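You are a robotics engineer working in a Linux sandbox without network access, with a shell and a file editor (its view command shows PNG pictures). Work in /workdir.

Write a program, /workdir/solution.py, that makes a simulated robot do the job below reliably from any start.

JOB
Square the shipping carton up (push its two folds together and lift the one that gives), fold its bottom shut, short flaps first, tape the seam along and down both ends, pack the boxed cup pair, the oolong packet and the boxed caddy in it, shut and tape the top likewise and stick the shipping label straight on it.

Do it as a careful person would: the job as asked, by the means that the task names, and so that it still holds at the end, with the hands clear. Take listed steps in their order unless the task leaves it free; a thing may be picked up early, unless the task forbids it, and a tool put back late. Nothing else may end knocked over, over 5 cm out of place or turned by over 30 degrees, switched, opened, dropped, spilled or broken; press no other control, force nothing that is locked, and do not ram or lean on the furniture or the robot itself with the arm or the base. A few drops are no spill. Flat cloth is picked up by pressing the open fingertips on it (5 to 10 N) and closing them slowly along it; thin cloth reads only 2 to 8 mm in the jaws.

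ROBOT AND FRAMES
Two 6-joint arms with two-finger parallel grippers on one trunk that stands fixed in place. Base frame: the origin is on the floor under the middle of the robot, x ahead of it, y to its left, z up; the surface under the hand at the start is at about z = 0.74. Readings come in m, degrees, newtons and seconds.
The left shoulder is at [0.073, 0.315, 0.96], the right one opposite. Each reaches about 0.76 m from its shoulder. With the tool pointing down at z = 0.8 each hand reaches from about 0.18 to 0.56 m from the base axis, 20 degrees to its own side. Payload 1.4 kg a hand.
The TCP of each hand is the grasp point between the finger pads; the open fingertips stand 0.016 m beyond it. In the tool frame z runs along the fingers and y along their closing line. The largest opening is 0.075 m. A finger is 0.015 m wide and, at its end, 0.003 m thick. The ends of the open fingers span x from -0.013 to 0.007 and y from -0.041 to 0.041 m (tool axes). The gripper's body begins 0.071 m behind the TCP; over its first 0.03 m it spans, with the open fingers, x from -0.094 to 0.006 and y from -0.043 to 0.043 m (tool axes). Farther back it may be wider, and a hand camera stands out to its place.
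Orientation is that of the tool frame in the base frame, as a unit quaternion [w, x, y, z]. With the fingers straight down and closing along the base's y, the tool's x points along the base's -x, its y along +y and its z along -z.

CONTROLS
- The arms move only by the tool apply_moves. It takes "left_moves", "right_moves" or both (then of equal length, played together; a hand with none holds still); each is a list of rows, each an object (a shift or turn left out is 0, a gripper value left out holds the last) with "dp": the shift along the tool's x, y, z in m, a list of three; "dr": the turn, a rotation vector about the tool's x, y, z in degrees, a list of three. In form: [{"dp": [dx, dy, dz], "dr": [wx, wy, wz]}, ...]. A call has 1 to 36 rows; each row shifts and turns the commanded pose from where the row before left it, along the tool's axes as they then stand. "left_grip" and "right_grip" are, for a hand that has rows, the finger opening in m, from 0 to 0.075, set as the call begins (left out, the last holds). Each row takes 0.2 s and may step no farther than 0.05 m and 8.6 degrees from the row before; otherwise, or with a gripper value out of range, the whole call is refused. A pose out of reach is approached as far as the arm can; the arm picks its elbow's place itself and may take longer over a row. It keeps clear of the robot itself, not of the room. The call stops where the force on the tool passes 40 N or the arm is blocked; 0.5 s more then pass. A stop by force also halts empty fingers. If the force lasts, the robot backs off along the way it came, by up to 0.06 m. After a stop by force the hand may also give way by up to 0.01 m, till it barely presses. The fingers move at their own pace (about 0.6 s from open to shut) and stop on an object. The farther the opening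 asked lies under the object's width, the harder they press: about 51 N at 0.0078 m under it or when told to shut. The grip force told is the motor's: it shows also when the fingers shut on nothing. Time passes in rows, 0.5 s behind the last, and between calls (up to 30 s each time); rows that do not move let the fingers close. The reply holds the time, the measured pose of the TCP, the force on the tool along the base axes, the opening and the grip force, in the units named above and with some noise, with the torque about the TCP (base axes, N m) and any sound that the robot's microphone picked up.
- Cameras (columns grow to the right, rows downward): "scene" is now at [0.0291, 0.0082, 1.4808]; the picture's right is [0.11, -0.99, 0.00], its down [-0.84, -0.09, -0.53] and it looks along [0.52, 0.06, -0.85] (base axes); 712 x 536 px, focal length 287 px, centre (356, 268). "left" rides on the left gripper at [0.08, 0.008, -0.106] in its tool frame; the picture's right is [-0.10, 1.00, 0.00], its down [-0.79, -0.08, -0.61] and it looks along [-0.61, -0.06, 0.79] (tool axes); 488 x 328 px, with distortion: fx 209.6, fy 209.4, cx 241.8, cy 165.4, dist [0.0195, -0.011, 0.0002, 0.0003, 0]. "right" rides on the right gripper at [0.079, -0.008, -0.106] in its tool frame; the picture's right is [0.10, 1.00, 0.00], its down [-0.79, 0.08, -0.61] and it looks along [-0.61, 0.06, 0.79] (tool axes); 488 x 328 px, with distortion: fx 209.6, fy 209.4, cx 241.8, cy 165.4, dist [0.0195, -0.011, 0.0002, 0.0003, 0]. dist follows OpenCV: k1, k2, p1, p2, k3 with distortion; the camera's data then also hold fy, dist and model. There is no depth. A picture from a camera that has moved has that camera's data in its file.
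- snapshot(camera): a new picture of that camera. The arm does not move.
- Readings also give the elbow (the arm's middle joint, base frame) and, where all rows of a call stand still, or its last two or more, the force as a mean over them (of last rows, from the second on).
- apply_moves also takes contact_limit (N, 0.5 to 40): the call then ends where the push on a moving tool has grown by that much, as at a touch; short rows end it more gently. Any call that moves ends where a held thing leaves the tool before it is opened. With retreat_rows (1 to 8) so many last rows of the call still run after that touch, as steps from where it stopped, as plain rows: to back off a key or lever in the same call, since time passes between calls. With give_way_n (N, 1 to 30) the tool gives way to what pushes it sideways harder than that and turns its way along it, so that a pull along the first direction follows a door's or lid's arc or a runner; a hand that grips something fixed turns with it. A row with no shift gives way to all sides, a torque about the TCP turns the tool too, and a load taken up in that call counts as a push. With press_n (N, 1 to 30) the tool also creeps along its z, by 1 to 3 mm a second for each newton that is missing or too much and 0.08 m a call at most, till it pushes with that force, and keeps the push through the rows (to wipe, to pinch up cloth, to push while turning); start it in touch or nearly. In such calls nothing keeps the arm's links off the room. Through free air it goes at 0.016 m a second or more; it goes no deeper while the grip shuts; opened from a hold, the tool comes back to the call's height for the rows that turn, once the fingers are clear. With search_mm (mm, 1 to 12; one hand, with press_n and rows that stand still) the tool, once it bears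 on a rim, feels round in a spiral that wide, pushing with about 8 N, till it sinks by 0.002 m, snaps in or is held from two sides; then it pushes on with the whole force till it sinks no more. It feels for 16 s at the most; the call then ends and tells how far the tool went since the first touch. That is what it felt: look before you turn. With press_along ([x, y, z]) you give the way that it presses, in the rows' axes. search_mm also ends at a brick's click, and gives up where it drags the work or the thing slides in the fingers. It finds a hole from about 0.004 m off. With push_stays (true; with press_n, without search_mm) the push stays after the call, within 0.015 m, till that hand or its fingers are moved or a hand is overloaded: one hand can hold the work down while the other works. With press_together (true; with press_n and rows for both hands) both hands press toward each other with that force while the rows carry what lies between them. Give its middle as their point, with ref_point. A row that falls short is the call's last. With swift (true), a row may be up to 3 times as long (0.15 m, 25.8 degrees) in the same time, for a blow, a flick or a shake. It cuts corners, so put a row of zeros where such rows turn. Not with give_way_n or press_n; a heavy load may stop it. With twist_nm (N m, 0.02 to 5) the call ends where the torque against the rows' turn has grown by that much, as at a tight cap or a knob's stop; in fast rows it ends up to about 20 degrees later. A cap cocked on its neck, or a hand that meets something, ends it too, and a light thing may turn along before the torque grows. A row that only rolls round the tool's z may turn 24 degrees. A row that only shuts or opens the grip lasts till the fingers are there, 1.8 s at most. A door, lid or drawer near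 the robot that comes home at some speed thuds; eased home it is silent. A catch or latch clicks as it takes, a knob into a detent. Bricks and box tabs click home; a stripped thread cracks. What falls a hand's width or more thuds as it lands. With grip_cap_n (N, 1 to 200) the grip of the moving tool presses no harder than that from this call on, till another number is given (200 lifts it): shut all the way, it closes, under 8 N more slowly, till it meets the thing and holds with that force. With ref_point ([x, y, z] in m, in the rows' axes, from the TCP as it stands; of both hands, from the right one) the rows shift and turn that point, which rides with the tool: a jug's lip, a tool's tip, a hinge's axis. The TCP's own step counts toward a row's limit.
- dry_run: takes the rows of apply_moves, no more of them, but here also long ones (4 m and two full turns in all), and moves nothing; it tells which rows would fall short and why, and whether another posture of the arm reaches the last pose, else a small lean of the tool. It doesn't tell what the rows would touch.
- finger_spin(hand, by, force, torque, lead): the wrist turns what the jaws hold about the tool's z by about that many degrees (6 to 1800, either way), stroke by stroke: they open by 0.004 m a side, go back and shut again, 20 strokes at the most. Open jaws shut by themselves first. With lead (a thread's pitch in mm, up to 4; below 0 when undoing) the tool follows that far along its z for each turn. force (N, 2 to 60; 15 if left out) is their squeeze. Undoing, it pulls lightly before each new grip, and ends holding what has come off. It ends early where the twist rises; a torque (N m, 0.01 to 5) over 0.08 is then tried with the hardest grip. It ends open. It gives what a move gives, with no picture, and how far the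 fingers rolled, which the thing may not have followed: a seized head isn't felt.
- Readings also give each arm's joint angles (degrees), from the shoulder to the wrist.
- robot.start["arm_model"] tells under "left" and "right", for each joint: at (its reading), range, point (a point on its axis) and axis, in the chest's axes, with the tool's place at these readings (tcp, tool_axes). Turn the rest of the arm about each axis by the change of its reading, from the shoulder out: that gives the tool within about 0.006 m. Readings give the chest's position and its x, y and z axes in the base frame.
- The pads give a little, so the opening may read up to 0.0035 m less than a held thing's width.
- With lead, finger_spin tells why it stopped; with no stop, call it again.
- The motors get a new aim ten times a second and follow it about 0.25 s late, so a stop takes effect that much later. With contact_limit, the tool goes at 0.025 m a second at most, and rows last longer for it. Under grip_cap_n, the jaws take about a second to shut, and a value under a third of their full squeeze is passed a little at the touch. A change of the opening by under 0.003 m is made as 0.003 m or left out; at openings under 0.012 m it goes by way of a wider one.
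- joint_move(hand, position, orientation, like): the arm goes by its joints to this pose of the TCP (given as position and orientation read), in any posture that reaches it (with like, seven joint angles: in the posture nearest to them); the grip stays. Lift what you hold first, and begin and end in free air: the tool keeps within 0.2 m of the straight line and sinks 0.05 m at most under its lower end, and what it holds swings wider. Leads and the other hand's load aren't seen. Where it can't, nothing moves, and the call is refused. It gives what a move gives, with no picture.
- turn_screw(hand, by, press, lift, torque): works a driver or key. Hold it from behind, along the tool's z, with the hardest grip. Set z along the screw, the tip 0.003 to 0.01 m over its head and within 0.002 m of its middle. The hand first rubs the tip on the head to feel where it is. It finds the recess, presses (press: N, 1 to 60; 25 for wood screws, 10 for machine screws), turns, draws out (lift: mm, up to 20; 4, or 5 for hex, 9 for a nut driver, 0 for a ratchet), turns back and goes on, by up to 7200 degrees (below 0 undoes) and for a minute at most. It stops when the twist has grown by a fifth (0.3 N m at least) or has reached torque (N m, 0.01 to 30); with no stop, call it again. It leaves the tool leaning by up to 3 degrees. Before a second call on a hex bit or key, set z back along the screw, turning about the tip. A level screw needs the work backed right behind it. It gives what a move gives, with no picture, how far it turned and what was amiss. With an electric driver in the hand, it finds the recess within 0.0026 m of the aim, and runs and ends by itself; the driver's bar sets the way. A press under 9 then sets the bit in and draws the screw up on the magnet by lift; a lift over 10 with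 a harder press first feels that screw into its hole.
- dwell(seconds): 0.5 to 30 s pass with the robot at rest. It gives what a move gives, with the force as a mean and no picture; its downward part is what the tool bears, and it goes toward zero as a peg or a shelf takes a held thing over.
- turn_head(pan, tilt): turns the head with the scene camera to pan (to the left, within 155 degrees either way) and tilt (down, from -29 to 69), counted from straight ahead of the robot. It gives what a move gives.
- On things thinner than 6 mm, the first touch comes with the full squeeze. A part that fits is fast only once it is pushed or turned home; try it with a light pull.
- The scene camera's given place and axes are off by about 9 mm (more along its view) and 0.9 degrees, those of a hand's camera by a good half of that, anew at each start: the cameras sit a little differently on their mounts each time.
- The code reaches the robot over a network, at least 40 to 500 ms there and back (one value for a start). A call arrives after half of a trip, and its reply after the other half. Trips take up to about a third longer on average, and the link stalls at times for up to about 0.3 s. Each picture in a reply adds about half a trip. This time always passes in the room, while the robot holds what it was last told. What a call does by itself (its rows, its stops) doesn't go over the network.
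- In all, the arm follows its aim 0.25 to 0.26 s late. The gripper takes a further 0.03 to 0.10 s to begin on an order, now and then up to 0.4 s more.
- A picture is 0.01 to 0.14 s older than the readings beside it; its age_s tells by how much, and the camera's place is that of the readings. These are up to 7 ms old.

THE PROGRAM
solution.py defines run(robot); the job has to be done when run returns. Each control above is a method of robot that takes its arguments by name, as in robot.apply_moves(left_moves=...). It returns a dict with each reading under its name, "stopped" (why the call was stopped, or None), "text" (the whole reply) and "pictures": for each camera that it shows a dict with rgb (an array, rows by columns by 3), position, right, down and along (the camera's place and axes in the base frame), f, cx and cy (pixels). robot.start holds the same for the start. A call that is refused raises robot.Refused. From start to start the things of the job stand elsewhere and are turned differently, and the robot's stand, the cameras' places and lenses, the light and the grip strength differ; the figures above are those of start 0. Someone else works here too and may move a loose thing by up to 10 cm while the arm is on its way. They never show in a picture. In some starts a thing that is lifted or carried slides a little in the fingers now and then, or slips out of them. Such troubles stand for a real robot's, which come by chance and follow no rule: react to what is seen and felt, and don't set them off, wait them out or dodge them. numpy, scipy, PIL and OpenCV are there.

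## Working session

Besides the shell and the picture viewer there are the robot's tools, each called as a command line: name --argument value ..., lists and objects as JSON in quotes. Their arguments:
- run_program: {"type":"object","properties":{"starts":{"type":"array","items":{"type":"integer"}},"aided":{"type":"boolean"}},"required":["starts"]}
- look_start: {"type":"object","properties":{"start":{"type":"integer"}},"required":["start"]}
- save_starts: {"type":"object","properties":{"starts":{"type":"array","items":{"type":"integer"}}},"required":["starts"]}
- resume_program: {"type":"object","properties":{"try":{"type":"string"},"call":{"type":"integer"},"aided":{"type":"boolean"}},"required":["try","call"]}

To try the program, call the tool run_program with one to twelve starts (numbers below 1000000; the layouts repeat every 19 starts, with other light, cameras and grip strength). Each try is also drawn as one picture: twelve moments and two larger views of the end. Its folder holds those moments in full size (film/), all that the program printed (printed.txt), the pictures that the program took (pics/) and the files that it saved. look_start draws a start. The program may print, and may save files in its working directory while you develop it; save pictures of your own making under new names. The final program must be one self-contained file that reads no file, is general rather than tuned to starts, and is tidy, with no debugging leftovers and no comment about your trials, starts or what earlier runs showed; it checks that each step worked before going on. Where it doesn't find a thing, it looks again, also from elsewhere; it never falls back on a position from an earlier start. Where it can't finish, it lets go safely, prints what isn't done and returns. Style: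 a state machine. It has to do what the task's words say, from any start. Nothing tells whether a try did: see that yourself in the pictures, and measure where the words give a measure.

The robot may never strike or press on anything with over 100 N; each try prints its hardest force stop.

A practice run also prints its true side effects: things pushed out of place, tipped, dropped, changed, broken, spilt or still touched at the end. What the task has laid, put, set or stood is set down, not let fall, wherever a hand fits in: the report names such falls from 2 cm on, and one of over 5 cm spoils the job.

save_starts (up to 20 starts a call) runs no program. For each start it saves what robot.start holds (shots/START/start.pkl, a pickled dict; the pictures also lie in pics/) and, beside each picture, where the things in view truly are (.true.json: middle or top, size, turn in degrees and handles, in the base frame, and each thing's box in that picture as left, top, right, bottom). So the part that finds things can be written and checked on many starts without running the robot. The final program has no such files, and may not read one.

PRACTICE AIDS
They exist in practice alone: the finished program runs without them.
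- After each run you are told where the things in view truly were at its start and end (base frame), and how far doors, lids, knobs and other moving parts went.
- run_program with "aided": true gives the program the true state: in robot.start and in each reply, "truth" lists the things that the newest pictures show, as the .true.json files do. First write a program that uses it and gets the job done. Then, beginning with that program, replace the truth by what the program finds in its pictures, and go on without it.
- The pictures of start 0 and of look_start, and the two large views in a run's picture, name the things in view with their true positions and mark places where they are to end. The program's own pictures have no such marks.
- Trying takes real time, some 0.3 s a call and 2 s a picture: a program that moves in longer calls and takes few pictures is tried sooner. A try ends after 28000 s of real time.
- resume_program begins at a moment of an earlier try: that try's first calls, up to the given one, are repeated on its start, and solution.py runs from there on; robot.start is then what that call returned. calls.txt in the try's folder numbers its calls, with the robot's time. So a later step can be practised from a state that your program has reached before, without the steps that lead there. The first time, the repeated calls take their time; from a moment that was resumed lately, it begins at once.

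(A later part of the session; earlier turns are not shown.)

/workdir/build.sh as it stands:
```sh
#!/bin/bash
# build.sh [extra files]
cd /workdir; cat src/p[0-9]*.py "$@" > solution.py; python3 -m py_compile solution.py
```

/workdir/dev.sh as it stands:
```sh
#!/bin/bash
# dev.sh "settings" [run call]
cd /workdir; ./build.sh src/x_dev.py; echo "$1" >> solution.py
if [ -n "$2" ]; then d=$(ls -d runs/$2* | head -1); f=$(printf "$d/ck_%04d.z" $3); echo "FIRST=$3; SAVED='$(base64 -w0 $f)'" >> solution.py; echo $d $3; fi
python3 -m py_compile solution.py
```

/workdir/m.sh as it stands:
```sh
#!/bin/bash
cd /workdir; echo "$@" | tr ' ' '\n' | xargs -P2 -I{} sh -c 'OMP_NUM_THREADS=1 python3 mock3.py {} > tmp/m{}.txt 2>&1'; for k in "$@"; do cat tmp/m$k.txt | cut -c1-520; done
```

```bash
cd /workdir; sed -n 1,260p src/p9*
```

```text
# ---------------------------------------------------------------- the job

# The roller's way for taping: place along the seam, height, lean of the gun, push along the seam and downward, step.
TAIL = -.044
TAPE_ON = ((-.1145, TAIL, 0, 0, 0, .006), (-.1145, TAIL, 0, 5, 0, .006), (-.1145, -.018, 0, 4.5, 0, .006),
           (-.1145, .003, 0, 2.5, 0, .005), (-.11, .016, 0, 1, 0, .005), (-.09, .022, 0, 0, 0, .005),
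           (-.088, .0175, 0, 0, 7, .006), (-.05, .0175, 2, 0, 8, .008), (-.015, .0175, 5, 0, 8, .008))
TAPE_OFF = ((.02, .0175, 18, 0, 7, .008), (.05, .0175, 30, 0, 7, .008), (.08, .0175, 42, 0, 7, .008),
            (.105, .0175, 48, 0, 3, .005), (.12, .014, 50, 0, 1, .005), (.128, -.002, 52, 0, 0, .005),
            (.1145, -.008, 54, -4, 0, .006), (.1145, -.028, 54, -4.5, 0, .006), (.1145, TAIL, 54, -4.5, 0, .006))


class Job(Worker):
    """The state machine.  Each state is a method that returns the next state, or raises Setback to be tried again."""

    TRIES = 4
    STEPS = {'survey': 'finding the things', 'square': 'squaring the carton', 'fold_bottom': 'folding the bottom',
             'tape_bottom': 'taping the bottom', 'pack': 'packing', 'fold_top': 'folding the top',
             'tape_top': 'taping the top', 'label': 'labelling', 'tidy': 'putting the tape gun back'}

    def __init__(self, robot):
        super().__init__(robot)
        self.state, self.setbacks = 'survey', collections.Counter()
        self.gun_home = self.gun_rest = None
        self.packed = {}

    def run(self):
        while self.state != 'done':
            try:
                self.state = getattr(self, self.state)()
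            except (Setback, self.arms.robot.Refused) as trouble:
                print(f'{self.STEPS[self.state]}: {trouble}')
                self.setbacks[self.state] += getattr(trouble, 'weight', 1)
                self.back_off()
                if self.setbacks[self.state] >= self.TRIES:
                    print('not done:', ', '.join(list(self.STEPS.values())[list(self.STEPS).index(self.state):]))
                    return
        print('the carton is packed, taped and labelled')

    def back_off(self):
        """Stop pushing, draw the hands back, and set down what they hold."""
        arms = self.arms
        for h in HANDS:
            with contextlib.suppress(Setback):
                place, R = arms[h].aim
                arms.move(h, push=np.zeros(3), rows=2)
                arms.move(h, (place - .02 * R[:, 2] + .04 * UPWARD, R))
        for h, (thing, _) in list(self.held.items()):
            with contextlib.suppress(Setback):
                self.put(h, thing.pose)
        if self.bench:
            with contextlib.suppress(Setback):
                self.park()

    def survey(self):
        self.bench = Bench(self.eyes, *self.eyes.calibrate())
        self.plan = Planner(self.eyes, self.bench)
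        self.gun_home, self.gun_rest = self.bench.things['tape gun'].pose, self.plan.gun_rest()
        return 'square'

    def stage_gun(self):
        """Lay the gun where it leaves room for the carton and can be taken for taping."""
        self.look_round()
        (place, R), (rest, rest_R) = self.bench.things['tape gun'].pose, self.gun_rest
        if np.linalg.norm(place - rest) > .03 or abs(heading((R.T @ rest_R)[:, 0])) > 10:
            self.move_gun(self.gun_rest)

    # ---- squaring

    def lower_wall(self, site):
        return on(site, frame(0, Carton.V * cos(self.carton.shape[0]), 0, TABLE))

    def squaring(self, site):
        wall = self.lower_wall(site)
        yield {'left': stop_pose(wall, .02, .008), 'right': nudging(wall, 2, .012)}
        yield {'left': stop_pose(wall), 'right': fork(wall, 90)}
        yield {'left': stop_pose(wall, .012, .029)}
        yield {'right': fork(wall, 140)}
        yield from (self.spindle(wall, MIDDLE[0] - TABLE, SPIN[0], out) for out in (0, .025))
        yield placed(wall, vec(*itertools.product((-.12, 0, .12), (.1, .2), (.08,), (0,))))

    def square(self):
        self.stage_gun()
        if self.carton.shape[0] < 86:
            if self.carton.flat:
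                self.prepare(self.squaring, (0, 8, -8, 16))
                self.raise_walls(self.pop_open(), 60)
            else:
                self.raise_walls(self.take_fold(), self.carton.shape[0])
            if not self.see('carton', self.watch(self.carton.pose[0]), 2):
                self.find('carton')
        if not 86 - 2 * self.setbacks['square'] <= self.carton.shape[0] < 102:
            raise Setback('the carton is not square')
        return 'fold_bottom'

    def squeeze(self, wall, angle, right, force, **how):
        """Bring the right hand to a pose, while both hands push the folds toward each other."""
        push = force * wall[1] @ unit((0, Carton.U + Carton.V * cos(angle), -Carton.V * sin(angle)))
        self.arms.go({'left': stop_pose(wall), 'right': right}, rows=3,
                     push={'left': (*-push[:2] * max(0, 1 - 3 / force), -8), 'right': push}, **how)

    def meet_folds(self, higher):
        """Set the left fingertips on the table at the flat carton, and push it against them with the right ones.

        The carton only gives if it is pushed at the height of its creases, and it rocks if the right fold is pushed down.
        Gives the frame of the lower long wall as each hand has felt it.
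        """
        arms = self.arms

        def beside(lift):
            wall = self.lower_wall(self.site)
            return {'left': stop_pose(wall, lift, .004), 'right': nudging(wall, 2, .012, lift + higher)}

        def felt(hand, pose):
            return shifted(wall, arms[hand].pose[0] - pose[0])

        self.approach('carton', lambda: beside(.025), dict.fromkeys(HANDS, 0))
        wall = self.lower_wall(self.site)
        arms.go(beside(0), step=.006)
        arms.move('left', rows=3, push=-7 * UPWARD)
        gap, off = (arms['left'].pose[0] - stop_pose(wall)[0]) @ wall[1][:, 1], np.zeros(3)
        for attempt in range(4):
            if attempt:
                arms.move('right', shifted(nudging(wall, 2, .012, higher), -off))
            arms.move('right', shifted(nudging(wall, 2, .002, higher), -off), step=.0025)
            error = arms['right'].pose[0] - nudging(wall, 2, .002, higher)[0]
            off += error
            if abs(error[2]) < .001:
                break
        pose = shifted(nudging(wall, 2, -gap - .001, higher), -off)
        arms.move('right', pose, step=.002)
        arms.go({'left': arms['left'].aim, 'right': pose}, rows=4, push={'left': wall[1] @ (0, -3, -7), 'right': wall[1] @ (0, 6, .5)})
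        return {'left': felt('left', stop_pose(wall)), 'right': felt('right', nudging(wall, 2))}

    def pop_open(self):
        """Squeeze the flat carton's folds and lift the right one.  Gives the frame of the wall that stays on the table."""
        felt = self.meet_folds((.002, .0005, .0035)[round(self.setbacks['square']) % 3])
        if np.linalg.norm(felt['left'][0] - felt['right'][0]) > .016:
            raise Setback('the fingertips have missed the folds')

        def lift(*stages):
            for angle, force in stages:
                self.squeeze(felt['left'], angle, nudging(felt['right'], angle), force)

        lift((8, 10))
        flat = self.span()
        lift((8, 14), (9, 17), (14, 14), (22, 12), (32, 10))
        if not .006 < flat - self.span() < .026:
            lift((20, 6), (8, 4), (2, 2))
            raise Setback('the carton has not opened')
        lift((45, 6), (60, 4))
        return felt['left']

    def take_fold(self):
        """Take a half open carton by its folds.  Gives the frame of the wall that lies on the table."""
        def beside(back):
            wall, angle = self.lower_wall(self.site), self.carton.shape[0]
            return {'left': stop_pose(wall, back / 2, .004), 'right': fork(wall, angle, back)}

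        self.approach('carton', lambda: beside(.04), {'left': 0, 'right': .035})
        self.arms.go(beside(0), step=.007)
        return self.lower_wall(self.site)

    def raise_walls(self, wall, start):
        """With the upper fold between the right fingers, bend the walls beyond square and ease them back."""
        arms = self.arms
        for angle, force in ((45, 6), (60, 4), (75, 3), (90, 3), (110, 2)):
            if angle > start:
                self.squeeze(wall, angle, fork(wall, angle), force, grip={'right': .035})
        arms.go({'left': stop_pose(wall, .012, .029), 'right': fork(wall, 118)}, push={'left': np.zeros(3), 'right': -5 * UPWARD})
        arms.move('left', on(wall, tips((0, .215, .137), Ry(-18) @ Rx(-25) @ DOWN)), step=.025)
        arms.move('right', *[fork(wall, a) for a in np.linspace(118, 136, 5)], push=-3 * UPWARD)
        arms.wait(1.5 if start < 75 else .5)
        arms.move('right', *[fork(wall, a) for a in np.linspace(130, 88, 6)], push=np.zeros(3))
        arms.move('right', fork(wall, 88, .05))
        self.expect(carton_pose(frame(*wall[0][:2], heading(wall[1][:, 0])), 0), [88] + [0] * 8)

    # ---- folding

    def folding(self, site):
        turns = 3 if self.carton.taped else 1
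        deck, (first, second) = self.deck(site, turns), HANDS if turns == 1 else HANDS[::-1]
        for poses in ({first: blade(first, -.022, .14, .058, 10, .075, 0), second: blade(second, -.018, .14, .058, 15, 0, 0)},
                      {first: blade(first, -.022, .1, 0, 15, .075), second: blade(second, .034, .1, 0)},
                      {first: blade(first, -.022, .1, 0, 66, .024)}, {first: near_flap(first, 5)},
                      {first: near_flap(first, 91), second: far_flap(second, -15, .13)}, {second: far_flap(second, 86)}):
            yield {h: on(deck, pose) for h, pose in poses.items()}
        yield placed(deck, FOOTPRINT + (0, 0, Carton.FLAP, .01))

    def fold_bottom(self):
        if self.turns == 0:
            if self.carton.shape[0] < 78:
                return 'square'
            self.roll(self.folding, (0, 8, -8))
        self.fold_flaps(*HANDS)
        return 'tape_bottom'

    def fold_top(self):
        self.fold_flaps(*HANDS[::-1])
        return 'tape_top'

    def bend_flaps(self, left, right, far, near):
        end = self.turns // 2
        self.bench.things['carton'] = self.carton.folded(end, left, right, *((near, far) if end else (far, near)))

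    def fold_flaps(self, first, second):
        """Fold both short flaps in, then the near long flap, then the far one."""
        arms = self.arms
        self.prepare(self.folding, (0, 8, -8))

        def blades(y, z, roll=10, back=0.):
            return {first: on(self.deck(), blade(first, -.022, y, z, roll, .075, back)),
                    second: on(self.deck(), blade(second, -.018, y, z, 15, 0, back))}

        self.approach('carton', lambda: blades(.135, .058), {first: .075, second: 0})
        deck = self.deck()
        inward = {h: deck[1] @ v for h, v in mirrored(0, -2, -1).items()}
        for way in (((.1, .058), (.08, .055)), ((.07, .051), (.055, .037))):
            arms.go(*[blades(*place) for place in way], step=.01, push=inward)
            if max(np.linalg.norm((arms[h].pose[0] - arms[h].aim[0])[:2]) for h in HANDS) > .022:
                arms.go(blades(.135, .06), push=dict.fromkeys(HANDS, np.zeros(3)))
                raise Setback('the short flaps have jammed')
        arms.go(blades(.052, .012), blades(.1, 0, 15, .04), step=.01, push=dict.fromkeys(HANDS, -8 * UPWARD))

        # The second hand changes to the far side of its flap, to make room for the near long flap.
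        for places, push in ((((-.018, .06, .035, 0), (.008, .075, .055, 0), (.034, .07, .052, 0)), 0),
                             (((.034, .055, .03, 0), (.034, .1, 0, .04)), -8)):
            arms.move(second, *[on(deck, blade(second, x, y, z, back=back)) for x, y, z, back in places], push=push * UPWARD)

        # The first hand rolls, so that its upper finger leans the near long flap over its short flap, and leaves.
        for roll, width in ((30, .067), (45, .05), (58, .034), (66, .024)):
            arms.move(first, on(deck, blade(first, -.022, .1, 0, roll, width)), rows=3, grip=width)
        arms.wait(4)
        arms.go({first: on(deck, blade(first, -.027, .1, .003, 35, .07)), second: arms[second].aim}, rows=3, grip={first: .07},
                push={first: np.zeros(3), second: -12 * UPWARD})
        arms.move(first, *[on(deck, blade(first, -.027, y, z, 30, .07)) for y, z in ((.12, .02), (.165, .045))])
        self.bend_flaps(95, 95, 0, 27)

        arms.travel({first: on(deck, near_flap(first, 0))}, self.bench.room(), {first: 0})
        arms.settle(first)
        self.push_flap(first, -1, lambda bend: on(deck, near_flap(first, bend)), 25, 76)
        away = [shifted(arms[second].aim, deck[1] @ (x, SIDE[second] * y, z)) for x, y, z in ((.005, .01, .03), (.01, .07, .07))]
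        arms.move(second, *away, push=np.zeros(3))
        arms.move(first, on(deck, near_flap(first, 91)), step=.01, push=-12 * UPWARD)
        self.bend_flaps(90, 90, 0, 90)

        self.see('carton', self.views(second))
        deck = self.deck()
        arms.move(second, *[on(deck, far_flap(second, -15, y)) for y in (.13, .06)], step=.02)
        arms.settle(second)
        self.push_flap(second, 1, lambda bend: on(deck, far_flap(second, bend)), 0, 86)
        arms.wait(8)
        arms.go(*[{first: on(deck, near_flap(first, bend)), second: on(deck, far_flap(second, bend))} for bend in (70, 45, 30)],
                push=dict.fromkeys(HANDS, np.zeros(3)))
        arms.go({h: shifted(arms[h].aim, deck[1] @ v) for h, v in mirrored(0, .08, .03).items()}, step=.025)
        self.bend_flaps(88, 88, 52, 52)
        if not self.see('carton', self.watch(deck[0])):
            raise Setback('the flaps are not folded in')
```

```bash
cd /workdir; sed -n 261,520p src/p9*
```

```text
    def push_flap(self, hand, side, pose_at, bend, end):
        """Push the near (-1) or far (1) long flap in, no harder than needed, while the other hand holds the carton."""
        arms, other, axes = self.arms, OTHER[hand], self.deck()[1]
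        arms.move(hand, pose_at(bend), step=.008)
        anchor, force, aim, bends = arms[other].pose[0], 6, bend, np.arange(-10, 100, 2.)
        arc = vec(*[pose_at(b)[0] for b in bends])
        for _ in range(14):
            aim = max(aim, min(bend + 14, end + 6))
            push = force * vec(-side * cos(bend + 8), 0, -sin(bend + 8))
            arms.go({hand: pose_at(aim), other: arms[other].aim}, step=.006, rows=2,
                    push={hand: axes @ push, other: axes @ (-1.1 * push[0], 0, -14)})
            place = arms[hand].pose[0] - (arms[other].pose[0] - anchor) * (.5, .5, 0)
            bend = bends[np.linalg.norm(((place - arc) @ axes)[:, ::2], axis=1).argmin()]
            if bend >= end:
                return
            force = np.clip(force + np.clip((aim - bend - 3) / 4, -1.5, 2), 4, 15)

    # ---- taping

    def taping(self, site):
        deck, dots = self.deck(site), Gun(BASE).dots()
        for left, places in ((holding_down(0), ((.1145, TAIL, 54), (.128, -.002, 52), (.105, .0175, 48), (.16, .05, 20))),
                             (bridging(0), ((-.15, TAIL, 0), (-.015, .0175, 5)))):
            for place in places:
                gun = on(deck, roller(*place))
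                yield Gun(gun)
                yield {'left': on(deck, left), 'right': on(gun, TAPING_GRIP)}
                yield placed(gun, dots)
        yield {'left': on(deck, bridging(.075))}
        arm, carton = self.arms['right'], self.carton_room(site)
        for lift in (0, .055):
            yield carton.gap(np.vstack(arm.ball_groups(arm.ik(raised(on(self.gun_rest, TAPING_GRIP), lift))[0], .05))) / .02

    def tape_bottom(self):
        self.tape_seam()
        return 'pack'

    def tape_top(self):
        self.tape_seam()
        return 'label'

    def tape_seam(self):
        """Tape up the right end, along the seam and down the left end, while the left hand holds the flaps shut."""
        arms, drift = self.arms, np.zeros(3)
        self.stage_gun()
        self.prepare(self.taping, (55, 60, 50, 65, 45))
        self.take('right', 'tape gun', TAPING_GRIP)

        def gun_at(*place):
            return on(on(self.deck(), shifted(roller(*place), -drift)), self.held['right'][1])

        def run(way):
            """Wherever the roller does not press, its aim is moved against the way that it has drifted."""
            for y, z, lean, along, down, step in way:
                free = vec(1, not along, not down)
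                drift[:] *= free
                if not arms.move('right', gun_at(y, z, lean), step=step, rows=3, push=deck[1] @ (0, along, -down)):
                    raise Setback('the tape gun was stopped')
                off = on(inverse(deck), self.in_hand('right').pose)[0] - (0, y, z)
                drift[:] = np.clip(drift + .6 * free * off, -.012, .012)

        self.travel({'right': gun_at(-.15, -.04, 3)})
        self.approach('carton', lambda: {'left': on(self.deck(), bridging(.075))}, {'left': .07})
        for z, width, force in ((.032, .07, 3), (.018, .05, 9), (.006, .035, 15)):
            arms.move('left', on(self.deck(), bridging(z)), step=.007, grip=width, push=-force * UPWARD)
        self.bend_flaps(90, 90, 90, 90)
        self.see('carton', self.views('right'))
        self.check_hold('right', 'left')
        arms['right'].point, deck = inverse(self.held['right'][1])[0], self.deck()
        arms.move('right', gun_at(-.135, TAIL, 0))
        arms.settle('right')
        run(TAPE_ON)
        arms.move('left', shifted(arms['left'].aim, deck[1] @ (0, .02, .025)), push=np.zeros(3))
        arms.move('left', (arms['left'].aim[0] + deck[1] @ (.05, 0, 0), on(deck, holding_down(0))[1]), on(deck, holding_down(.03)),
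                  step=.025, grip=0)
        arms.settle('left')
        arms.move('left', on(deck, holding_down(.006)), step=.008)
        arms.move('left', rows=3, push=-13 * UPWARD)
        run(TAPE_OFF)
        for lean in (45, 37, 30, 24):
            arms.heard.clear()
            arms.move('right', gun_at(*TAPE_OFF[-1][:2], lean), turn=3, push=deck[1] @ (0, -3, 0))
            if 'snap' in arms.heard:
                break
        arms.move('right', gun_at(.15, -.04, lean), gun_at(.16, .05, 20), step=.01, push=np.zeros(3))
        arms.move('left', on(deck, holding_down(.05)), push=np.zeros(3))
        self.park('left')
        self.put('right', self.held['right'][0].pose)
        self.check_tape()

    def check_tape(self):
        """Look for tape along the seam and on both ends, if need be from a second side."""
        views = []
        for elevation, azimuth in ((35, 100), (22, 70)):
            views += self.watch(self.deck()[0], elevation, azimuth)
            if not self.see('carton', views):
                raise Setback('the flaps are not shut')
            deck = self.deck()
            marks = {'the seam': tape_marks(views, raised(deck, LID), np.arange(-.09, .1, .01))}
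            for h, s in SIDE.items():
                marks[f'the {h} end'] = tape_marks(views, on(deck, (vec(0, s * END, 0), Rx(-90 * s))), s * np.arange(.004, .03, .003))
            bare = [name for name, rows in marks.items() if rows.sum() < .8 * len(rows)]
            if not bare and min(map(len, marks.values())) > 3:
                break
        if bare:
            raise Setback('tape is missing on ' + ' and '.join(bare))
        self.carton.taped += 1

    # ---- packing

    def slot(self, name, site):
        """The pose of the hand that sets a good down in the carton."""
        y, z, azimuth, tilt, aside = PACKING[name]
        return on(site, (vec(0, y + aside, TABLE + 2 * Carton.BOARD + z + GOODS[name][1][2] + .005), pointing(azimuth, tilt)))

    def over_slot(self, name, pose):
        """That pose lifted till the good is above the flaps, and tilted if the arm needs it."""
        lifted = raised(pose, 2 * Carton.WALL + Carton.FLAP + .01 - PACKING[name][1])
        return self.arms['left'].nearest(lambda tilt, _: on(lifted, (np.zeros(3), Ry(tilt))), (2, 0), need=4)

    def packing(self, site):
        carton = self.carton.at(carton_pose(site, 3))
        yield from ({'left': raised(self.slot(name, site), .12)} for name in GOODS)
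        for name in GOODS:
            yield carton
            yield {'left': raised(self.slot(name, site), .005)}
        yield from ({'left': self.over_slot(name, self.slot(name, site))} for name in GOODS)
        name = list(GOODS)[len(self.packed)]
        yield max(.3, self.plan.packing_grip(name, self.bench.room('carton', *GOODS) + carton.boxes())[1])

    def pack(self):
        yaws = (-10, 0, -20, -30)
        while self.turns < 3:
            self.roll(*((lambda site: self.gripping(site, 2), (0, 10, -10)) if self.turns == 1 else (self.packing, yaws)))
        for name in list(GOODS)[len(self.packed):]:
            for _ in range(3):
                self.prepare(self.packing, yaws)
                grip, ease = self.plan.packing_grip(name)
                if ease >= .3:
                    break
                self.move_aside(name, self.plan.judge(self.packing(self.site), self.bench.room('carton', *GOODS))[1])
            else:
                raise Setback(f'there is no room to take the {name}')
            self.pack_good(name, grip)
        return 'fold_top'

    def pack_good(self, name, grip):
        arms = self.arms
        self.take('left', name, grip)

        def place():
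            return on(self.slot(name, self.site), inverse(grip))

        def tool(lift):
            return raised(on(place(), self.held['left'][1]), lift)

        top = self.over_slot(name, tool(0))
        self.travel({'left': top})
        self.check_hold('left')
        self.see('carton', self.views('left'))
        arms.move('left', tool(.035))
        arms.settle('left')
        pose = tool(.005)
        arms.move('left', pose, step=.005)
        self.let_go('left', place())
        arms.move('left', grip=min(.075, arms['left'].width + .012), rows=3)
        arms.move('left', raised(pose, .1), top)
        if not self.inside(name, self.eyes.look('left')):
            raise Mishap(f'the {name} is not in the carton')

    def inside(self, name, view):
        """Whether a view shows a good in its place in the carton; it then counts as packed."""
        good = self.bench.things[name]
        coloured, visible = overlap(good, view, [self.carton.near_side(view)])
        if coloured > .45 and visible > .1:
            self.packed[name], self.bench.things[name] = good, None
        return name in self.packed

    # ---- the label

    def labelling(self, site):
        deck = self.deck(site)
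        yield {'right': on(deck, laying(35, z=.03))}
        yield {'right': on(deck, laying(4, -.06, .03)), 'left': on(deck, rubbing(.03, .04))}
        yield {'left': on(deck, rubbing(-.04, 0))}
        yield Room(Gun(self.gun_home).boxes()).gap(placed(site, FOOTPRINT + (0, 0, .78, 0))) / .03

    def label(self):
        self.prepare(self.labelling, (5, -3, 13, 21))
        self.stick_label(self.peel_label())
        label = Thing('label', 'white', on(self.deck(), frame(LABEL_X, 0, 90, LID)), [LABEL])
        views = self.watch(self.deck()[0], 50)
        self.see('carton', views)
        label = fit(label, views, label.on_table(15, 8))
        if label.match < .5 or abs(wrap(label.yaw - self.carton.yaw, 90)) > 5:
            print('not done: the label is not seen to lie straight on the carton')
        return 'tidy'

    def peel_label(self):
        """Pinch the label's free end and draw it off the feeder."""
        arms, label = self.arms, label_on(self.bench.things['label feeder'])

        def pinch(x, z):
            return on(label.pose, tips((x - .052, 0, z), pinching(0, 25)))

        self.travel({'right': pinch(-.025, .008)}, {'right': .024})
        arms.settle('right')
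        arms.move('right', pinch(.014, 0), step=.005)
        arms.settle('right')
        arms.move('right', grip=0, rows=5, grip_cap_n=15)
        for x, z, step in ((.004, .015, .004), (-.02, .04, .006), (-.08, .07, .01)):
            arms.move('right', pinch(x, z), step=step)
        if overlap(label.at(shifted(label.pose, .02 * label.pose[1][:, 0])), self.eyes.look())[0] > .45:
            raise Setback('the label has stayed on the feeder')
        return placed(on(inverse(pinch(.014, 0)), label.pose), label.dots()) + (0, 0, 0, .02)

    def stick_label(self, load):
        """Lay the label down from its free end, hold it with the left hand while the right lets go, and press it on."""
        arms = self.arms
        arms['right'].load = load
        self.travel({'right': on(self.deck(), laying(35, z=.03))})
        self.see('carton', self.views('right'))
        deck, arms['right'].load = self.deck(), None
        arms.move('right', on(deck, laying(35, z=.03)))
        arms.settle('right')
        arms.move('right', *[on(deck, laying(angle)) for angle in (35, 28, 20, 12, 4)], step=.005)
        self.travel({'left': on(deck, rubbing(.03, .035))}, {'left': .03})
        arms.settle('left')
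        arms.move('left', on(deck, rubbing(.03, .002)), step=.008)
        arms.move('left', on(deck, rubbing(.03, 0)), rows=3, push=-6 * UPWARD)
        arms.move('right', on(deck, laying(4, z=.005)), rows=3, grip=.014)
        arms.move('right', on(deck, laying(4, -.02, .004)), step=.004)
        arms.move('right', on(deck, laying(4, -.06, .03)))
        for y in (.01, -.015, -.04):
            arms.move('left', raised(arms['left'].aim, .012), on(deck, rubbing(y, .012)), push=np.zeros(3))
            arms.move('left', on(deck, rubbing(y, 0)), rows=4, hold=2, push=-6 * UPWARD)
        arms.move('left', on(deck, rubbing(0, .06)), push=np.zeros(3))

    def tidy(self):
        self.look_round()
        self.move_gun(self.gun_home)
        self.park()
        return 'done'


def run(robot):
    Job(robot).run()
```

```bash
cd /workdir; cat src/x_dev.py; cat mock3.py; cat tmp/maps.py; cat ed.py
```

```text
# ======== development harness
import pickle, io, base64, zlib, traceback, sys, os, time as _time
np.set_printoptions(precision=3, suppress=True, linewidth=200)
G_ = globals()
class Pk(pickle.Pickler):
    def persistent_id(s, o):
        if isinstance(o, type) and G_.get(o.__name__) is o and o.__module__ == Job.__module__: return o.__name__
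        if isinstance(o, Spy): return 'SPY'
class Up(pickle.Unpickler):
    def persistent_load(s, n): return G_.get(n)
def dumps(o): f = io.BytesIO(); Pk(f, 4).dump(o); return zlib.compress(f.getvalue())
def loads(b): return Up(io.BytesIO(zlib.decompress(b))).load()
def log(*a): print('%d t%.0f' % (SPY.n, SPY.time), *a, file=LOG, flush=True)
def mm(v): return '[' + ' '.join('%.0f' % (x * 1000) for x in v) + ']'
def ii(v): return '[' + ' '.join('%.0f' % x for x in v) + ']'
def where():
    return '/'.join('%s:%d' % (f.name, f.lineno) if k == 0 else f.name for k, f in enumerate([f for f in traceback.extract_stack()[::-1] if f.lineno < DEV_LINE and f.filename == where.__code__.co_filename and f.name not in
        ('go', 'move', 'play', 'stay', 'send', 'run', 'travel', 'park', 'settle', '<module>')][:2]))
DEV_LINE = Pk.persistent_id.__code__.co_firstlineno - 8
class Spy:
    def __init__(s, robot, n):
        s.r, s.n, s.time, s.truth, s.start, s.Refused, s.gauge, s.last = robot, n, robot.start['time'], {}, robot.start, robot.Refused, BASE, robot.start
    def __getattr__(s, name):
        def call(**k):
            s.n += 1; r = getattr(s.r, name)(**k); s.time = r.get('time', s.time)
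            if name != 'snapshot': s.last = r
            for t in r.get('truth') or []: s.truth[t['name']] = t
            for l in r['text'].split('\n'):
                if l.strip() and not l.startswith(('time', 'left_', 'right_', 'chest', 'head pan', 'left joints allow', 'right joints allow', 'pictures', 'taken', 'stops so')): log('  >>', where(), l)
            return r
        return call
def true_point(p): return SPY.gauge[0] + SPY.gauge[1] @ vec(*p)
CN = ['shipping carton' + n for n in (' left wall', ' right wall', ' back wall', '')] + ['shipping carton %s %s flap' % (a, b) for b in ('bottom', 'top') for a in ('left', 'right', 'back', 'front')]
def pairs(t, T):
    """my points and the true ones"""
    if t.name == 'carton': return [(on(t.pose, F)[0], T[n]['centre']) for (F, _), n in zip(t.panels()[:4], CN) if n in T]
    if t.name == 'tape gun':
        g = T.get('red tape gun')
        return [(on(t.pose, (vec(-.1415, .0505, 0), EYE))[0], g['centre']), (on(t.pose, (vec(-.235, .0335, 0), EYE))[0], g['handles'][0])] if g else []
    return [(t.pose[0], T[t.name]['centre'])] if t.name in T else []
def compare(t):
    T = SPY.truth; P = pairs(t, T); o = '%s at %s %.0f' % (t.name, mm(t.pose[0]), t.yaw); g = heading(SPY.gauge[1][:, 0])
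    if t.name == 'carton': o += ' ' + ii(t.shape)
    if not P: return o
    o += ' | err ' + (' '.join(mm(a - true_point(b)) for a, b in P) if t.name == 'tape gun' else mm(np.mean([a - true_point(b) for a, b in P], 0)))
    if t.name == 'carton':
        ax = [T[n]['axis'] for n in CN[6:8] + CN[10:] if n in T]
        if ax: o += ' yaw %.1f' % wrap(t.yaw + 90 - heading(ax[0]) - g, 180)
        th = [T[n]['now'] if k < 2 else 180 - T[n]['now'] for k, n in enumerate(CN[:3]) if n in T]
        o += ' true [%s %s]' % ('%.0f' % th[0] if th else '?', ' '.join('%.0f' % T[n]['now'] if n in T else '?' for n in CN[4:]))
        if CN[3] in T: o += ' tilt %s' % T[CN[3]]['tilt']
    else:
        x = T['red tape gun' if t.name == 'tape gun' else t.name]; o += ' yaw %.0f tilt %s' % (wrap(t.yaw - x['yaw'] - g, 90), x['tilt'])
    return o
_look, _fit, _send = Eyes.look, fit, Arms.send
def look_(s, name='scene'):
    v = _look(s, name); v.call = SPY.n; return v
Eyes.look = look_
def light(v):
    w = copy.copy(v); w.rgb = None; w.tints = {}; w.hidden = np.packbits(v.hidden); return w
def keep(tag, *o):
    open('fit_%04d_%s.z' % (SPY.n, tag), 'wb').write(dumps((o, dict(SPY.truth), SPY.gauge)))
def fit(thing, views, spread, others=(), reach=.02):
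    out = _fit(thing, views, spread, others, reach)
    if sys._getframe(1).f_locals.get('self') is JOB:
        keep(thing.name.split()[-1], thing, [light(v) for v in views], spread, others, reach); SPY.fit = 'm%.2f n%d' % (out.match, out.seen)
        if thing.name == 'label': log('label', SPY.fit, mm(on(inverse(JOB.deck()), out.pose)[0]), '%.1f' % wrap(out.yaw - JOB.carton.yaw, 90), SPY.truth.get('shipping label'))
    return out
def send_(s, rows, options):
    ok = _send(s, rows, options)
    if VERBOSE:
        log('    ', where(), ' '.join('%s%s e%s %s F%s w%.0f' % (h[0], mm(s[h].pose[0]), mm(s[h].pose[0] - s[h].aim[0]), ii(rotvec(s[h].pose[1] @ s[h].aim[1].T)), ii(SPY.last[h + '_ft_force']), s[h].width * 1000)
            for h in rows if len(rows[h]) == 0 or np.abs(rows[h][0][0] - rows[h][-1][0]).max() > 1e-6 or s[h].push.any()))
    w = where()
    if any(x in w for x in PEEK):
        SPY.truth.clear(); SPY.snapshot(camera='scene'); log('      peek', w, compare(JOB.carton), *[compare(JOB.in_hand(h)) for h in JOB.held])
    return ok
Arms.send = send_
_share, _overlap = tape_marks, overlap
def tape_marks(views, F, rows):
    r = _share(views, F, rows); log('tape', ''.join('.#'[int(x)] for x in r)); open('fit_%04d_tape.z' % SPY.n, 'wb').write(dumps(((JOB.carton, [light(v) for v in views], JOB.deck(), 0, 0), dict(SPY.truth), SPY.gauge))); return r
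def overlap(thing, view, others=()):
    r = _overlap(thing, view, others)
    if sys._getframe(1).f_locals.get('self') is JOB: log('overlap', thing.name, '%.2f %.2f' % r)
    return r
class Stop(Exception): pass
class Dev(Job):
    def views(s, *h): SPY.truth.clear(); return super().views(*h)
    def see(s, name, views, *a, **k):
        before = s.bench.things[name].pose[0]; ok = super().see(name, views, *a, **k); t = s.bench.things[name]
        if name == 'carton' or len(views) > 1 or not ok or np.linalg.norm(t.pose[0] - before) > .004: log('see' if ok else 'MISS', where(), SPY.fit, 'moved', mm(t.pose[0] - before), compare(t))
        return ok
    def find(s, name): super().find(name); log('found', compare(s.bench.things[name]))
    def check_hold(s, hand, *c):
        g = s.held[hand][1]; super().check_hold(hand, *c); d = on(inverse(g), s.held[hand][1]); log('hold', where(), SPY.fit, 'w%.0f' % (s.arms[hand].width * 1000), mm(d[0]), ii(rotvec(d[1])), compare(s.in_hand(hand)))
    def survey(s):
        t0 = _time.time(); n = super().survey(); P = [p for t in s.bench.things.values() if t.name != 'label feeder' for p in pairs(t, SPY.truth)]
        if P:
            a, b = (np.array(x) for x in zip(*P)); u, v = a - a.mean(0), b - b.mean(0); R = Rz(math.degrees(math.atan2((v[:, 0] * u[:, 1] - v[:, 1] * u[:, 0]).sum(), (u[:, :2] * v[:, :2]).sum())))
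            SPY.gauge = (a.mean(0) - R @ b.mean(0)) * (1, 1, 0), R
        log('gauge', mm(true_point((.4, 0, 0)) - (.4, 0, 0)), '%.1f' % heading(SPY.gauge[1][:, 0]), 'offsets', *[np.round(s.arms[h].offset, 1) for h in HANDS], 'rest', mm(s.gun_rest[0]), round(heading(s.gun_rest[1][:, 0])))
        for t in s.bench.things.values(): log('  ', compare(t), 'm%.2f' % t.match)
        return n
    def look_round(s):
        if not s.held:
            s.park(); open('ck_%04d.z' % SPY.n, 'wb').write(dumps((s.__dict__, SPY.gauge))); log('CHECK', s.state, s.turns, where())
            if STOP and eval(STOP, G_, {'s': s}): raise Stop
        super().look_round()
    def prepare(s, needs, yaws):
        super().prepare(needs, yaws); log('READY', needs.__name__, mm(s.site[0]), round(s.carton.yaw), 'ease %.1f' % s.plan.judge(needs(s.site), s.bench.room('carton', *GOODS))[0])
    def slide(s, site): log('slide to', mm(site[0]), round(heading(site[1][:, 0]))); super().slide(site)
    def back_off(s):
        log('SETBACK', s.state, sys.exc_info()[1])
        if sum(s.setbacks.values()) > MAX_SETBACKS: raise Stop
        super().back_off()
VERBOSE, PEEK, STOP, MAX_SETBACKS, SAVED, FIRST = 1, (), None, 99, None, 0
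def run(robot):
    global SPY, LOG, JOB
    SPY, LOG = Spy(robot, FIRST), open('log.txt', 'w')
    if SAVED:
        JOB = Dev.__new__(Dev); JOB.__dict__, SPY.gauge = loads(base64.b64decode(SAVED)); JOB.setbacks.clear(); G_.get('after_load', lambda s: 0)(JOB)
    else: JOB = Dev(SPY)
    try: JOB.run()
    except Stop: pass
    except Exception: log(traceback.format_exc()); print(traceback.format_exc()[-300:])
    log('END')
exec(open('/workdir/load.py').read())
__name__='__main__'
import traceback, io, zlib, time
G_=globals()
class Up(pickle.Unpickler):
    def persistent_load(s,n): return G_.get(n)
MAPS=dict(l.split() for l in open('/workdir/maps.txt'))
def rundir(r): return sorted(glob.glob('/workdir/runs/'+r))[0]
def load_ck(r):
    r,_,n=MAPS.get(r,r).partition('@'); f=rundir(r)+'/ck_%04d.z'%int(n) if n else sorted(glob.glob(rundir(r)+'/ck_*'))[0]
    return Up(io.BytesIO(zlib.decompress(open(f,'rb').read()))).load()[0]
class Mock:
    class Refused(Exception): pass
    def __init__(s,J):
        s.job=J; s.r={'text':'','stopped':None,'time':0}; s.calls=s.pics=0
        for h in HANDS: s.r[h+'_joint angles']=list(np.insert(J.arms[h].read,2,0)); s.r[h+'_width']=J.arms[h].width
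    def apply_moves(s,**k):
        s.calls+=1; n=set(); J=s.job
        for h in HANDS:
            rows=k.get(h+'_moves')
            if h+'_grip' in k: assert rows and 0<=k[h+'_grip']<=.075; s.r[h+'_width']=k[h+'_grip'] if k[h+'_grip'] or 'grip_cap_n' not in k else .05 if h=='left' else .022
            if not rows: continue
            n.add(len(rows)); assert 0<len(rows)<=36; a=J.arms[h]
            for r in rows: assert np.linalg.norm(r['dp'])<=.05 and np.linalg.norm(r['dr'])<=8.6
            q=a.ik(a.aim)[0]; s.r[h+'_joint angles']=list(np.insert(q-a.error(q),2,0))
        assert len(n)==1; s.r['time']+=.2*n.pop()+.8
        return dict(s.r)
    def dwell(s,seconds): s.r['time']+=seconds; s.calls+=1; return dict(s.r)
V=int(os.environ.get('V',0))
class MJ(Job):
    def views(s,*h): s.arms.robot.pics+=1+len(h); return []
    def see(s,*a): return True
    def check_hold(s,*a): s.views(*a)
    def back_off(s): s.log.append('FAIL '+str(sys.exc_info()[1])+' '+'/'.join(f.name for f in traceback.extract_tb(sys.exc_info()[2])[1:]))
    def check_tape(s): s.watch(s.deck()[0],35,100); s.carton.taped+=1
    def inside(s,name,view): s.packed[name],s.bench.things[name]=s.bench.things[name],None; return True
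    def prepare(s,needs,*a,**k):
        super().prepare(needs,*a,**k); e=s.plan.judge(needs(s.site),s.bench.room('carton',*GOODS))[0]
        s.log.append('%s(%d,%d,%d)%.1f'%(needs.__name__[:2],*np.round(s.site[0][:2]*100),round(s.carton.yaw),e))
        if V: s.frames.append((s.log[-1],copy.copy(s.bench),dict(s.bench.things)))
    def slide(s,site): s.log.append('>'); super().slide(site)
    def carry(s,hand,name,grip,place): s.log.append('[%s%s]'%(name[-3:],'' if name in GOODS else ' %d,%d,%d'%(*np.round(place[0][:2]*100),round(heading(place[1][:,0]))))); super().carry(hand,name,grip,place)
Eyes.look=lambda s,*a:None
def overlap(*a): return 0,0
def fit(t,*a): t.match=1; return t
_play=Arms.play
def play(s,paths,*a,**k):
    J=s.robot.job
    name=[f.name for f in traceback.extract_stack() if f.name not in('go','move','play','stay','settle','<module>','run','travel','park','<lambda>')][-1]
    room=J.bench.room('carton'); cr=Room(J.carton.boxes())
    for i in range(0,len(next(iter(paths.values()))),2):
        Q={h:s[h].ik(paths[h][i] if h in paths else s[h].aim) for h in HANDS}; B={h:s[h].balls(Q[h][0]) for h in HANDS}
        for h in paths:
            for what,g in(('room',room.gap(B[h] if name not in('take','put','pack_good') else B[h][:18])),('body',BODY.gap(B[h][5:])),('arm',ball_gap(B[h],B[OTHER[h]])),('joint',Q[h][1]/1000),('carton',cr.gap(B[h] if name in('take','put') else B[h][:11]))):
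                key=(J.state[:6],name[:8],h[0],what)
                if g<-.001: J.hits[key]=min(J.hits.get(key,0),round(g*1000))
    return _play(s,paths,*a,**k)
Arms.play=play
def job(r):
    J=MJ.__new__(MJ); J.__dict__=load_ck(r); J.arms.robot=J.eyes.robot=Mock(J); J.log=[]; J.hits={}; J.frames=[]; J.TRIES=.1; J.setbacks.clear()
    if '@' not in r: G_.get('fresh',lambda J:0)(J)
    return J
def fresh(J): J.gun_rest=J.plan.gun_rest()
def main():
    import contextlib
    for r in sys.argv[1:]:
        t=time.time(); J=job(r); m=J.arms.robot
        try:
            with contextlib.redirect_stdout(io.StringIO()): J.run()
        except Exception: traceback.print_exc()
        print(r,' '.join(J.log),'| %d calls %ds'%(m.calls,time.time()-t),' '.join('%s:%d'%('/'.join(k),v) for k,v in J.hits.items()))
#MAIN
main()
exec(open('/workdir/ck.py').read())
ims=[]
for r in sys.argv[1:]:
    r,_,n=r.partition('@'); n=int(n) if n else int(sorted(glob.glob(rundir(r)+'/ck_*'))[0][-6:-2]); J=ck(r,n); im=topmap(J.bench); cv2.putText(im,r[4:]+' %d'%n,(3,12),0,.45,(255,0,0)); ims.append(im)
ims+=[ims[0]*0]*(len(ims)%2)
cv2.imwrite('/workdir/tmp/a.png',np.vstack([np.hstack(ims[i:i+2]) for i in range(0,len(ims),2)]))
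def sub(f,a,b,n=1):
    f='/workdir/src/'+[x for x in __import__('os').listdir('/workdir/src') if x.startswith(f)][0]
    s=open(f).read(); assert s.count(a)>=1,(f,a)
    assert n==0 or s.count(a)==1,('not unique',f,a)
    open(f,'w').write(s.replace(a,b))
def between(f,a,b,new):
    """replace from the start of a up to the start of b"""
    f='/workdir/src/'+[x for x in __import__('os').listdir('/workdir/src') if x.startswith(f)][0]
    s=open(f).read(); assert s.count(a)==1,(f,a,s.count(a)); i=s.index(a); j=s.index(b,i+1) if b else len(s)
    open(f,'w').write(s[:i]+new+s[j:])
```

```bash
cd /workdir; ./build.sh; time ./m.sh 0 1 2 3 4 5 6 8 9 12 13 17; python3 tmp/maps.py 071_start3 071_start6 071_start12 071_start13 071_start5 071_start9
```

```text
0 [gun 45,-40,-43] [air] [ket] [ddy] > [ddy] sq(45,10,0)1.1 gr(45,17,0)1.1 fo(42,10,8)1.3 > ta(45,-8,55)1.2 > gr(47,9,0)1.3 gr(47,12,0)1.3 > pa(42,12,-10)0.3 [air] > pa(36,15,-10)1.0 > pa(39,15,-20)1.0 pa(39,15,-20)1.1 > fo(39,12,8)1.3 > ta(45,-9,55)1.3 > la(45,-6,5)1.3 [gun 57,-32,4] | 533 calls 20s 
1 [gun 32,-45,-71] [air] [ket] > sq(39,7,8)1.1 gr(38,14,8)1.2 [ket] > fo(41,6,0)1.3 > ta(42,0,60)1.1 > gr(44,3,0)1.3 gr(45,3,0)1.3 > pa(39,7,-10)0.3 [air] pa(39,7,-10)0.7 pa(39,7,-10)0.7 pa(39,7,-10)0.7 > fo(42,7,0)1.3 > ta(47,-15,50)1.2 > la(42,-9,5)1.3 [gun 61,-38,0] | 514 calls 22s 
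2 [gun 42,-40,-50] [ket] [ddy] > sq(42,9,0)0.6 gr(42,16,0)1.2 fo(41,10,8)1.3 > ta(41,-5,55)1.0 > gr(47,-6,10)1.3 gr(45,12,0)1.3 pa(41,13,-10)1.0 > pa(39,9,-20)1.0 pa(39,9,-20)1.0 > fo(39,10,8)1.3 > ta(42,-8,50)1.3 > la(42,-6,5)1.3 [gun 55,-35,-1] | 471 calls 15s pack/roll/r/carton:-37 tidy/take/r/room:-8 tidy/put/r/room:-8
3 [gun 45,-29,-36] > sq(30,-2,0)-0.4 [air] gr(30,5,0)1.1 fo(38,3,-8)1.1 > ta(42,-2,60)0.1 > gr(34,4,-10)1.3 [air] gr(38,18,0)1.0 pa(34,19,0)1.0 pa(34,19,0)0.8 pa(34,19,0)0.3 [ddy] pa(34,19,0)1.0 > fo(41,13,8)1.3 > ta(41,-2,55)0.8 FAIL there is no free way for the arm tape_top/tape_seam/travel/travel | 376 calls 21s square/slide/l/body:-7 square/slide/r/room:-15 square/meet_fol/r/room:-14 square/squeeze/r/room:-14 pack/roll/r/carton:-9
4 [gun 45,-38,-50] [air] [ket] > [air] sq(45,9,0)0.5 [air] > gr(48,13,0)1.3 fo(47,7,0)1.2 > ta(47,-2,60)0.8 > gr(51,0,10)1.3 gr(51,4,10)1.3 [air] FAIL there is no free way for the arm pack/roll/clear/move_aside/carry/carry/put/travel/travel | 273 calls 11s 
5 [gun 47,-35,-43] [air] FAIL there is no room to set the oolong packet down square/prepare/prepare/clear/move_aside/parking | 28 calls 1s 
6 [gun 43,-51,-85] [air] [ket] [ddy] sq(31,-10,-4)0.1 gr(32,-3,-4)1.3 fo(36,-2,0)1.3 > FAIL there is no room for this work tape_bottom/tape_seam/prepare/prepare | 148 calls 9s 
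8 [gun 41,-35,-43] [air] [ket] [ddy] > [air] sq(38,13,0)0.6 [ket] > [ddy] > gr(34,18,10)1.3 fo(38,10,8)1.2 > ta(42,-5,55)1.1 > gr(34,13,0)1.3 [ket] [ket] gr(36,16,0)1.3 [ket] > pa(38,15,-10)0.4 pa(38,15,-10)1.0 pa(38,15,-10)1.0 > fo(38,12,8)1.3 > ta(41,-6,55)1.1 > la(42,-2,5)1.3 [gun 52,-29,0] | 585 calls 17s 
9 [gun 30,-50,-71] [air] [ket] [ddy] > sq(41,1,0)1.1 gr(40,8,0)1.1 fo(41,6,0)1.3 > ta(39,-12,50)0.9 > gr(45,-15,0)1.3 gr(47,-15,0)1.3 pa(39,4,-20)0.9 pa(39,4,-20)0.9 pa(39,4,-20)0.9 > fo(39,4,0)1.3 > ta(41,-15,45)1.2 > la(39,-12,5)1.3 [gun 56,-41,3] | 476 calls 19s pack/roll/r/carton:-4
12 [gun 40,-47,-50] FAIL there is no room to set the boxed cup pair down square/prepare/prepare/clear/move_aside/parking | 15 calls 2s square/take/r/body:-11 square/put/r/body:-9
13 [gun 36,-53,-57] FAIL there is no free way for the arm square/stage_gun/move_gun/carry/carry/put/travel/travel | 8 calls 3s square/take/r/body:-2
17 [gun 42,-40,-43] [ket] [ddy] > [ket] sq(41,10,0)1.0 gr(40,17,0)1.1 fo(39,10,8)1.3 > ta(41,-9,50)0.9 > gr(36,9,0)1.3 gr(44,12,0)1.3 pa(42,12,-10)0.8 pa(42,12,-10)0.9 pa(42,12,-10)0.9 > fo(42,12,8)1.3 > ta(41,-9,50)1.2 > la(41,-6,5)1.3 [gun 51,-34,0] | 476 calls 20s tidy/take/r/room:-8 tidy/put/r/room:-8
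real	1m33.628s
user	2m48.411s
sys	0m0.480s
```

View /workdir/tmp/a.png

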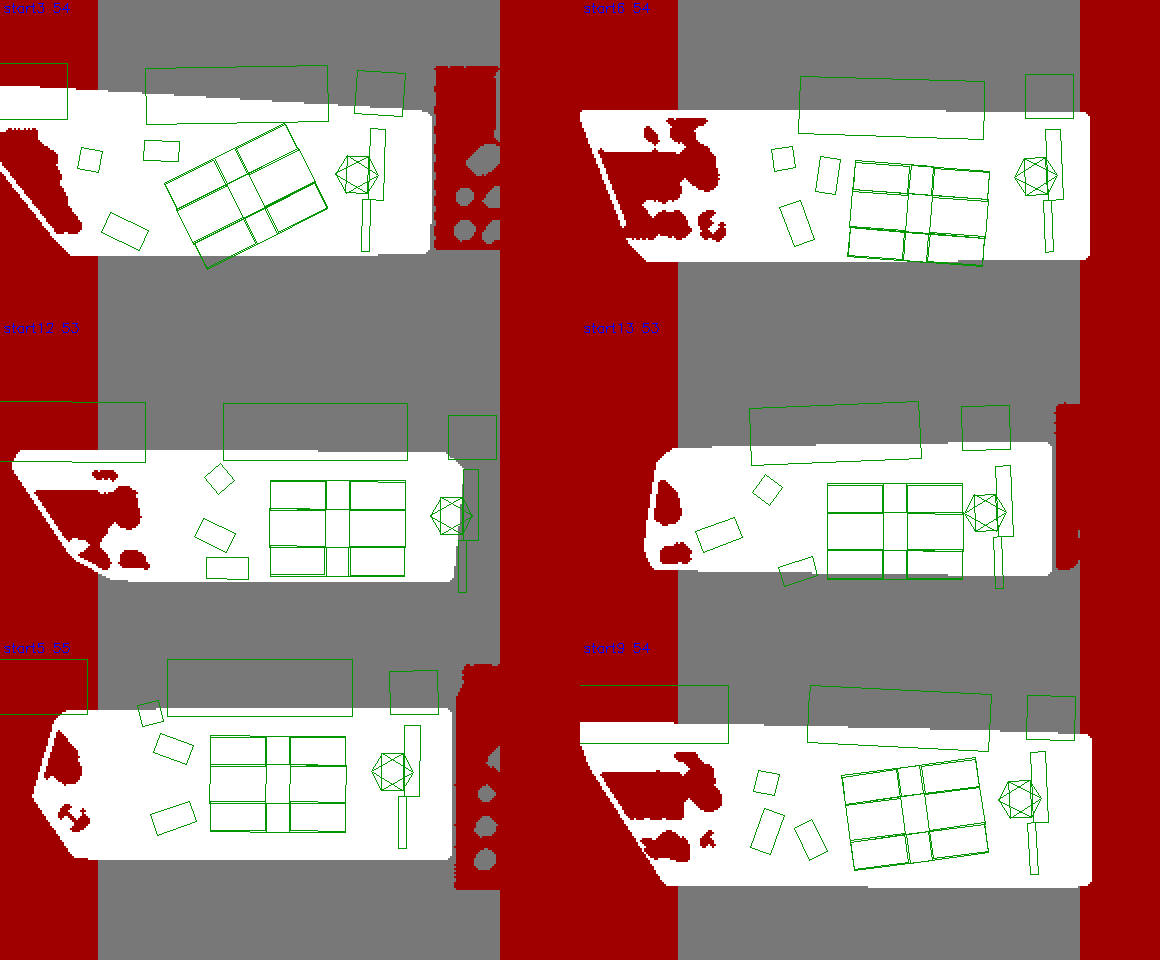

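```bash
cd /workdir; ./dev.sh "STOP='True'"; ls shots | tr '\n' ' '; cat mont.py
```

```text
0 1 10 11 12 13 14 15 16 17 18 2 3 4 5 6 7 8 9 import sys,cv2,numpy as np
# mont.py dir cols name[:x0,y0,x1,y1][@scale] ...
d=sys.argv[1]; cols=int(sys.argv[2]); ims=[]
import glob
d=sorted(glob.glob('/workdir/runs/'+d+'*'))[0]
for a in sys.argv[3:]:
    sc=1
    if '@' in a: a,sc=a.split('@'); sc=float(sc)
    n,*c=a.split(':'); f=(glob.glob(d+'/pics/'+n+'*.png') or glob.glob(d+'/film/'+n+'*.png') or glob.glob(d+'/'+n+'*.png'))[0]; im=cv2.imread(f)
    if c: x0,y0,x1,y1=map(int,c[0].split(',')); im=im[y0:y1,x0:x1]
    ims.append(cv2.resize(im,None,fx=sc,fy=sc,interpolation=cv2.INTER_CUBIC))
H=max(i.shape[0] for i in ims);W=max(i.shape[1] for i in ims)
ims=[cv2.copyMakeBorder(i,0,H-i.shape[0],0,W-i.shape[1],0) for i in ims]
while len(ims)%cols: ims.append(ims[0]*0)
cv2.imwrite('/workdir/tmp/a.png',np.vstack([np.hstack(ims[i:i+cols]) for i in range(0,len(ims),cols)]))
```

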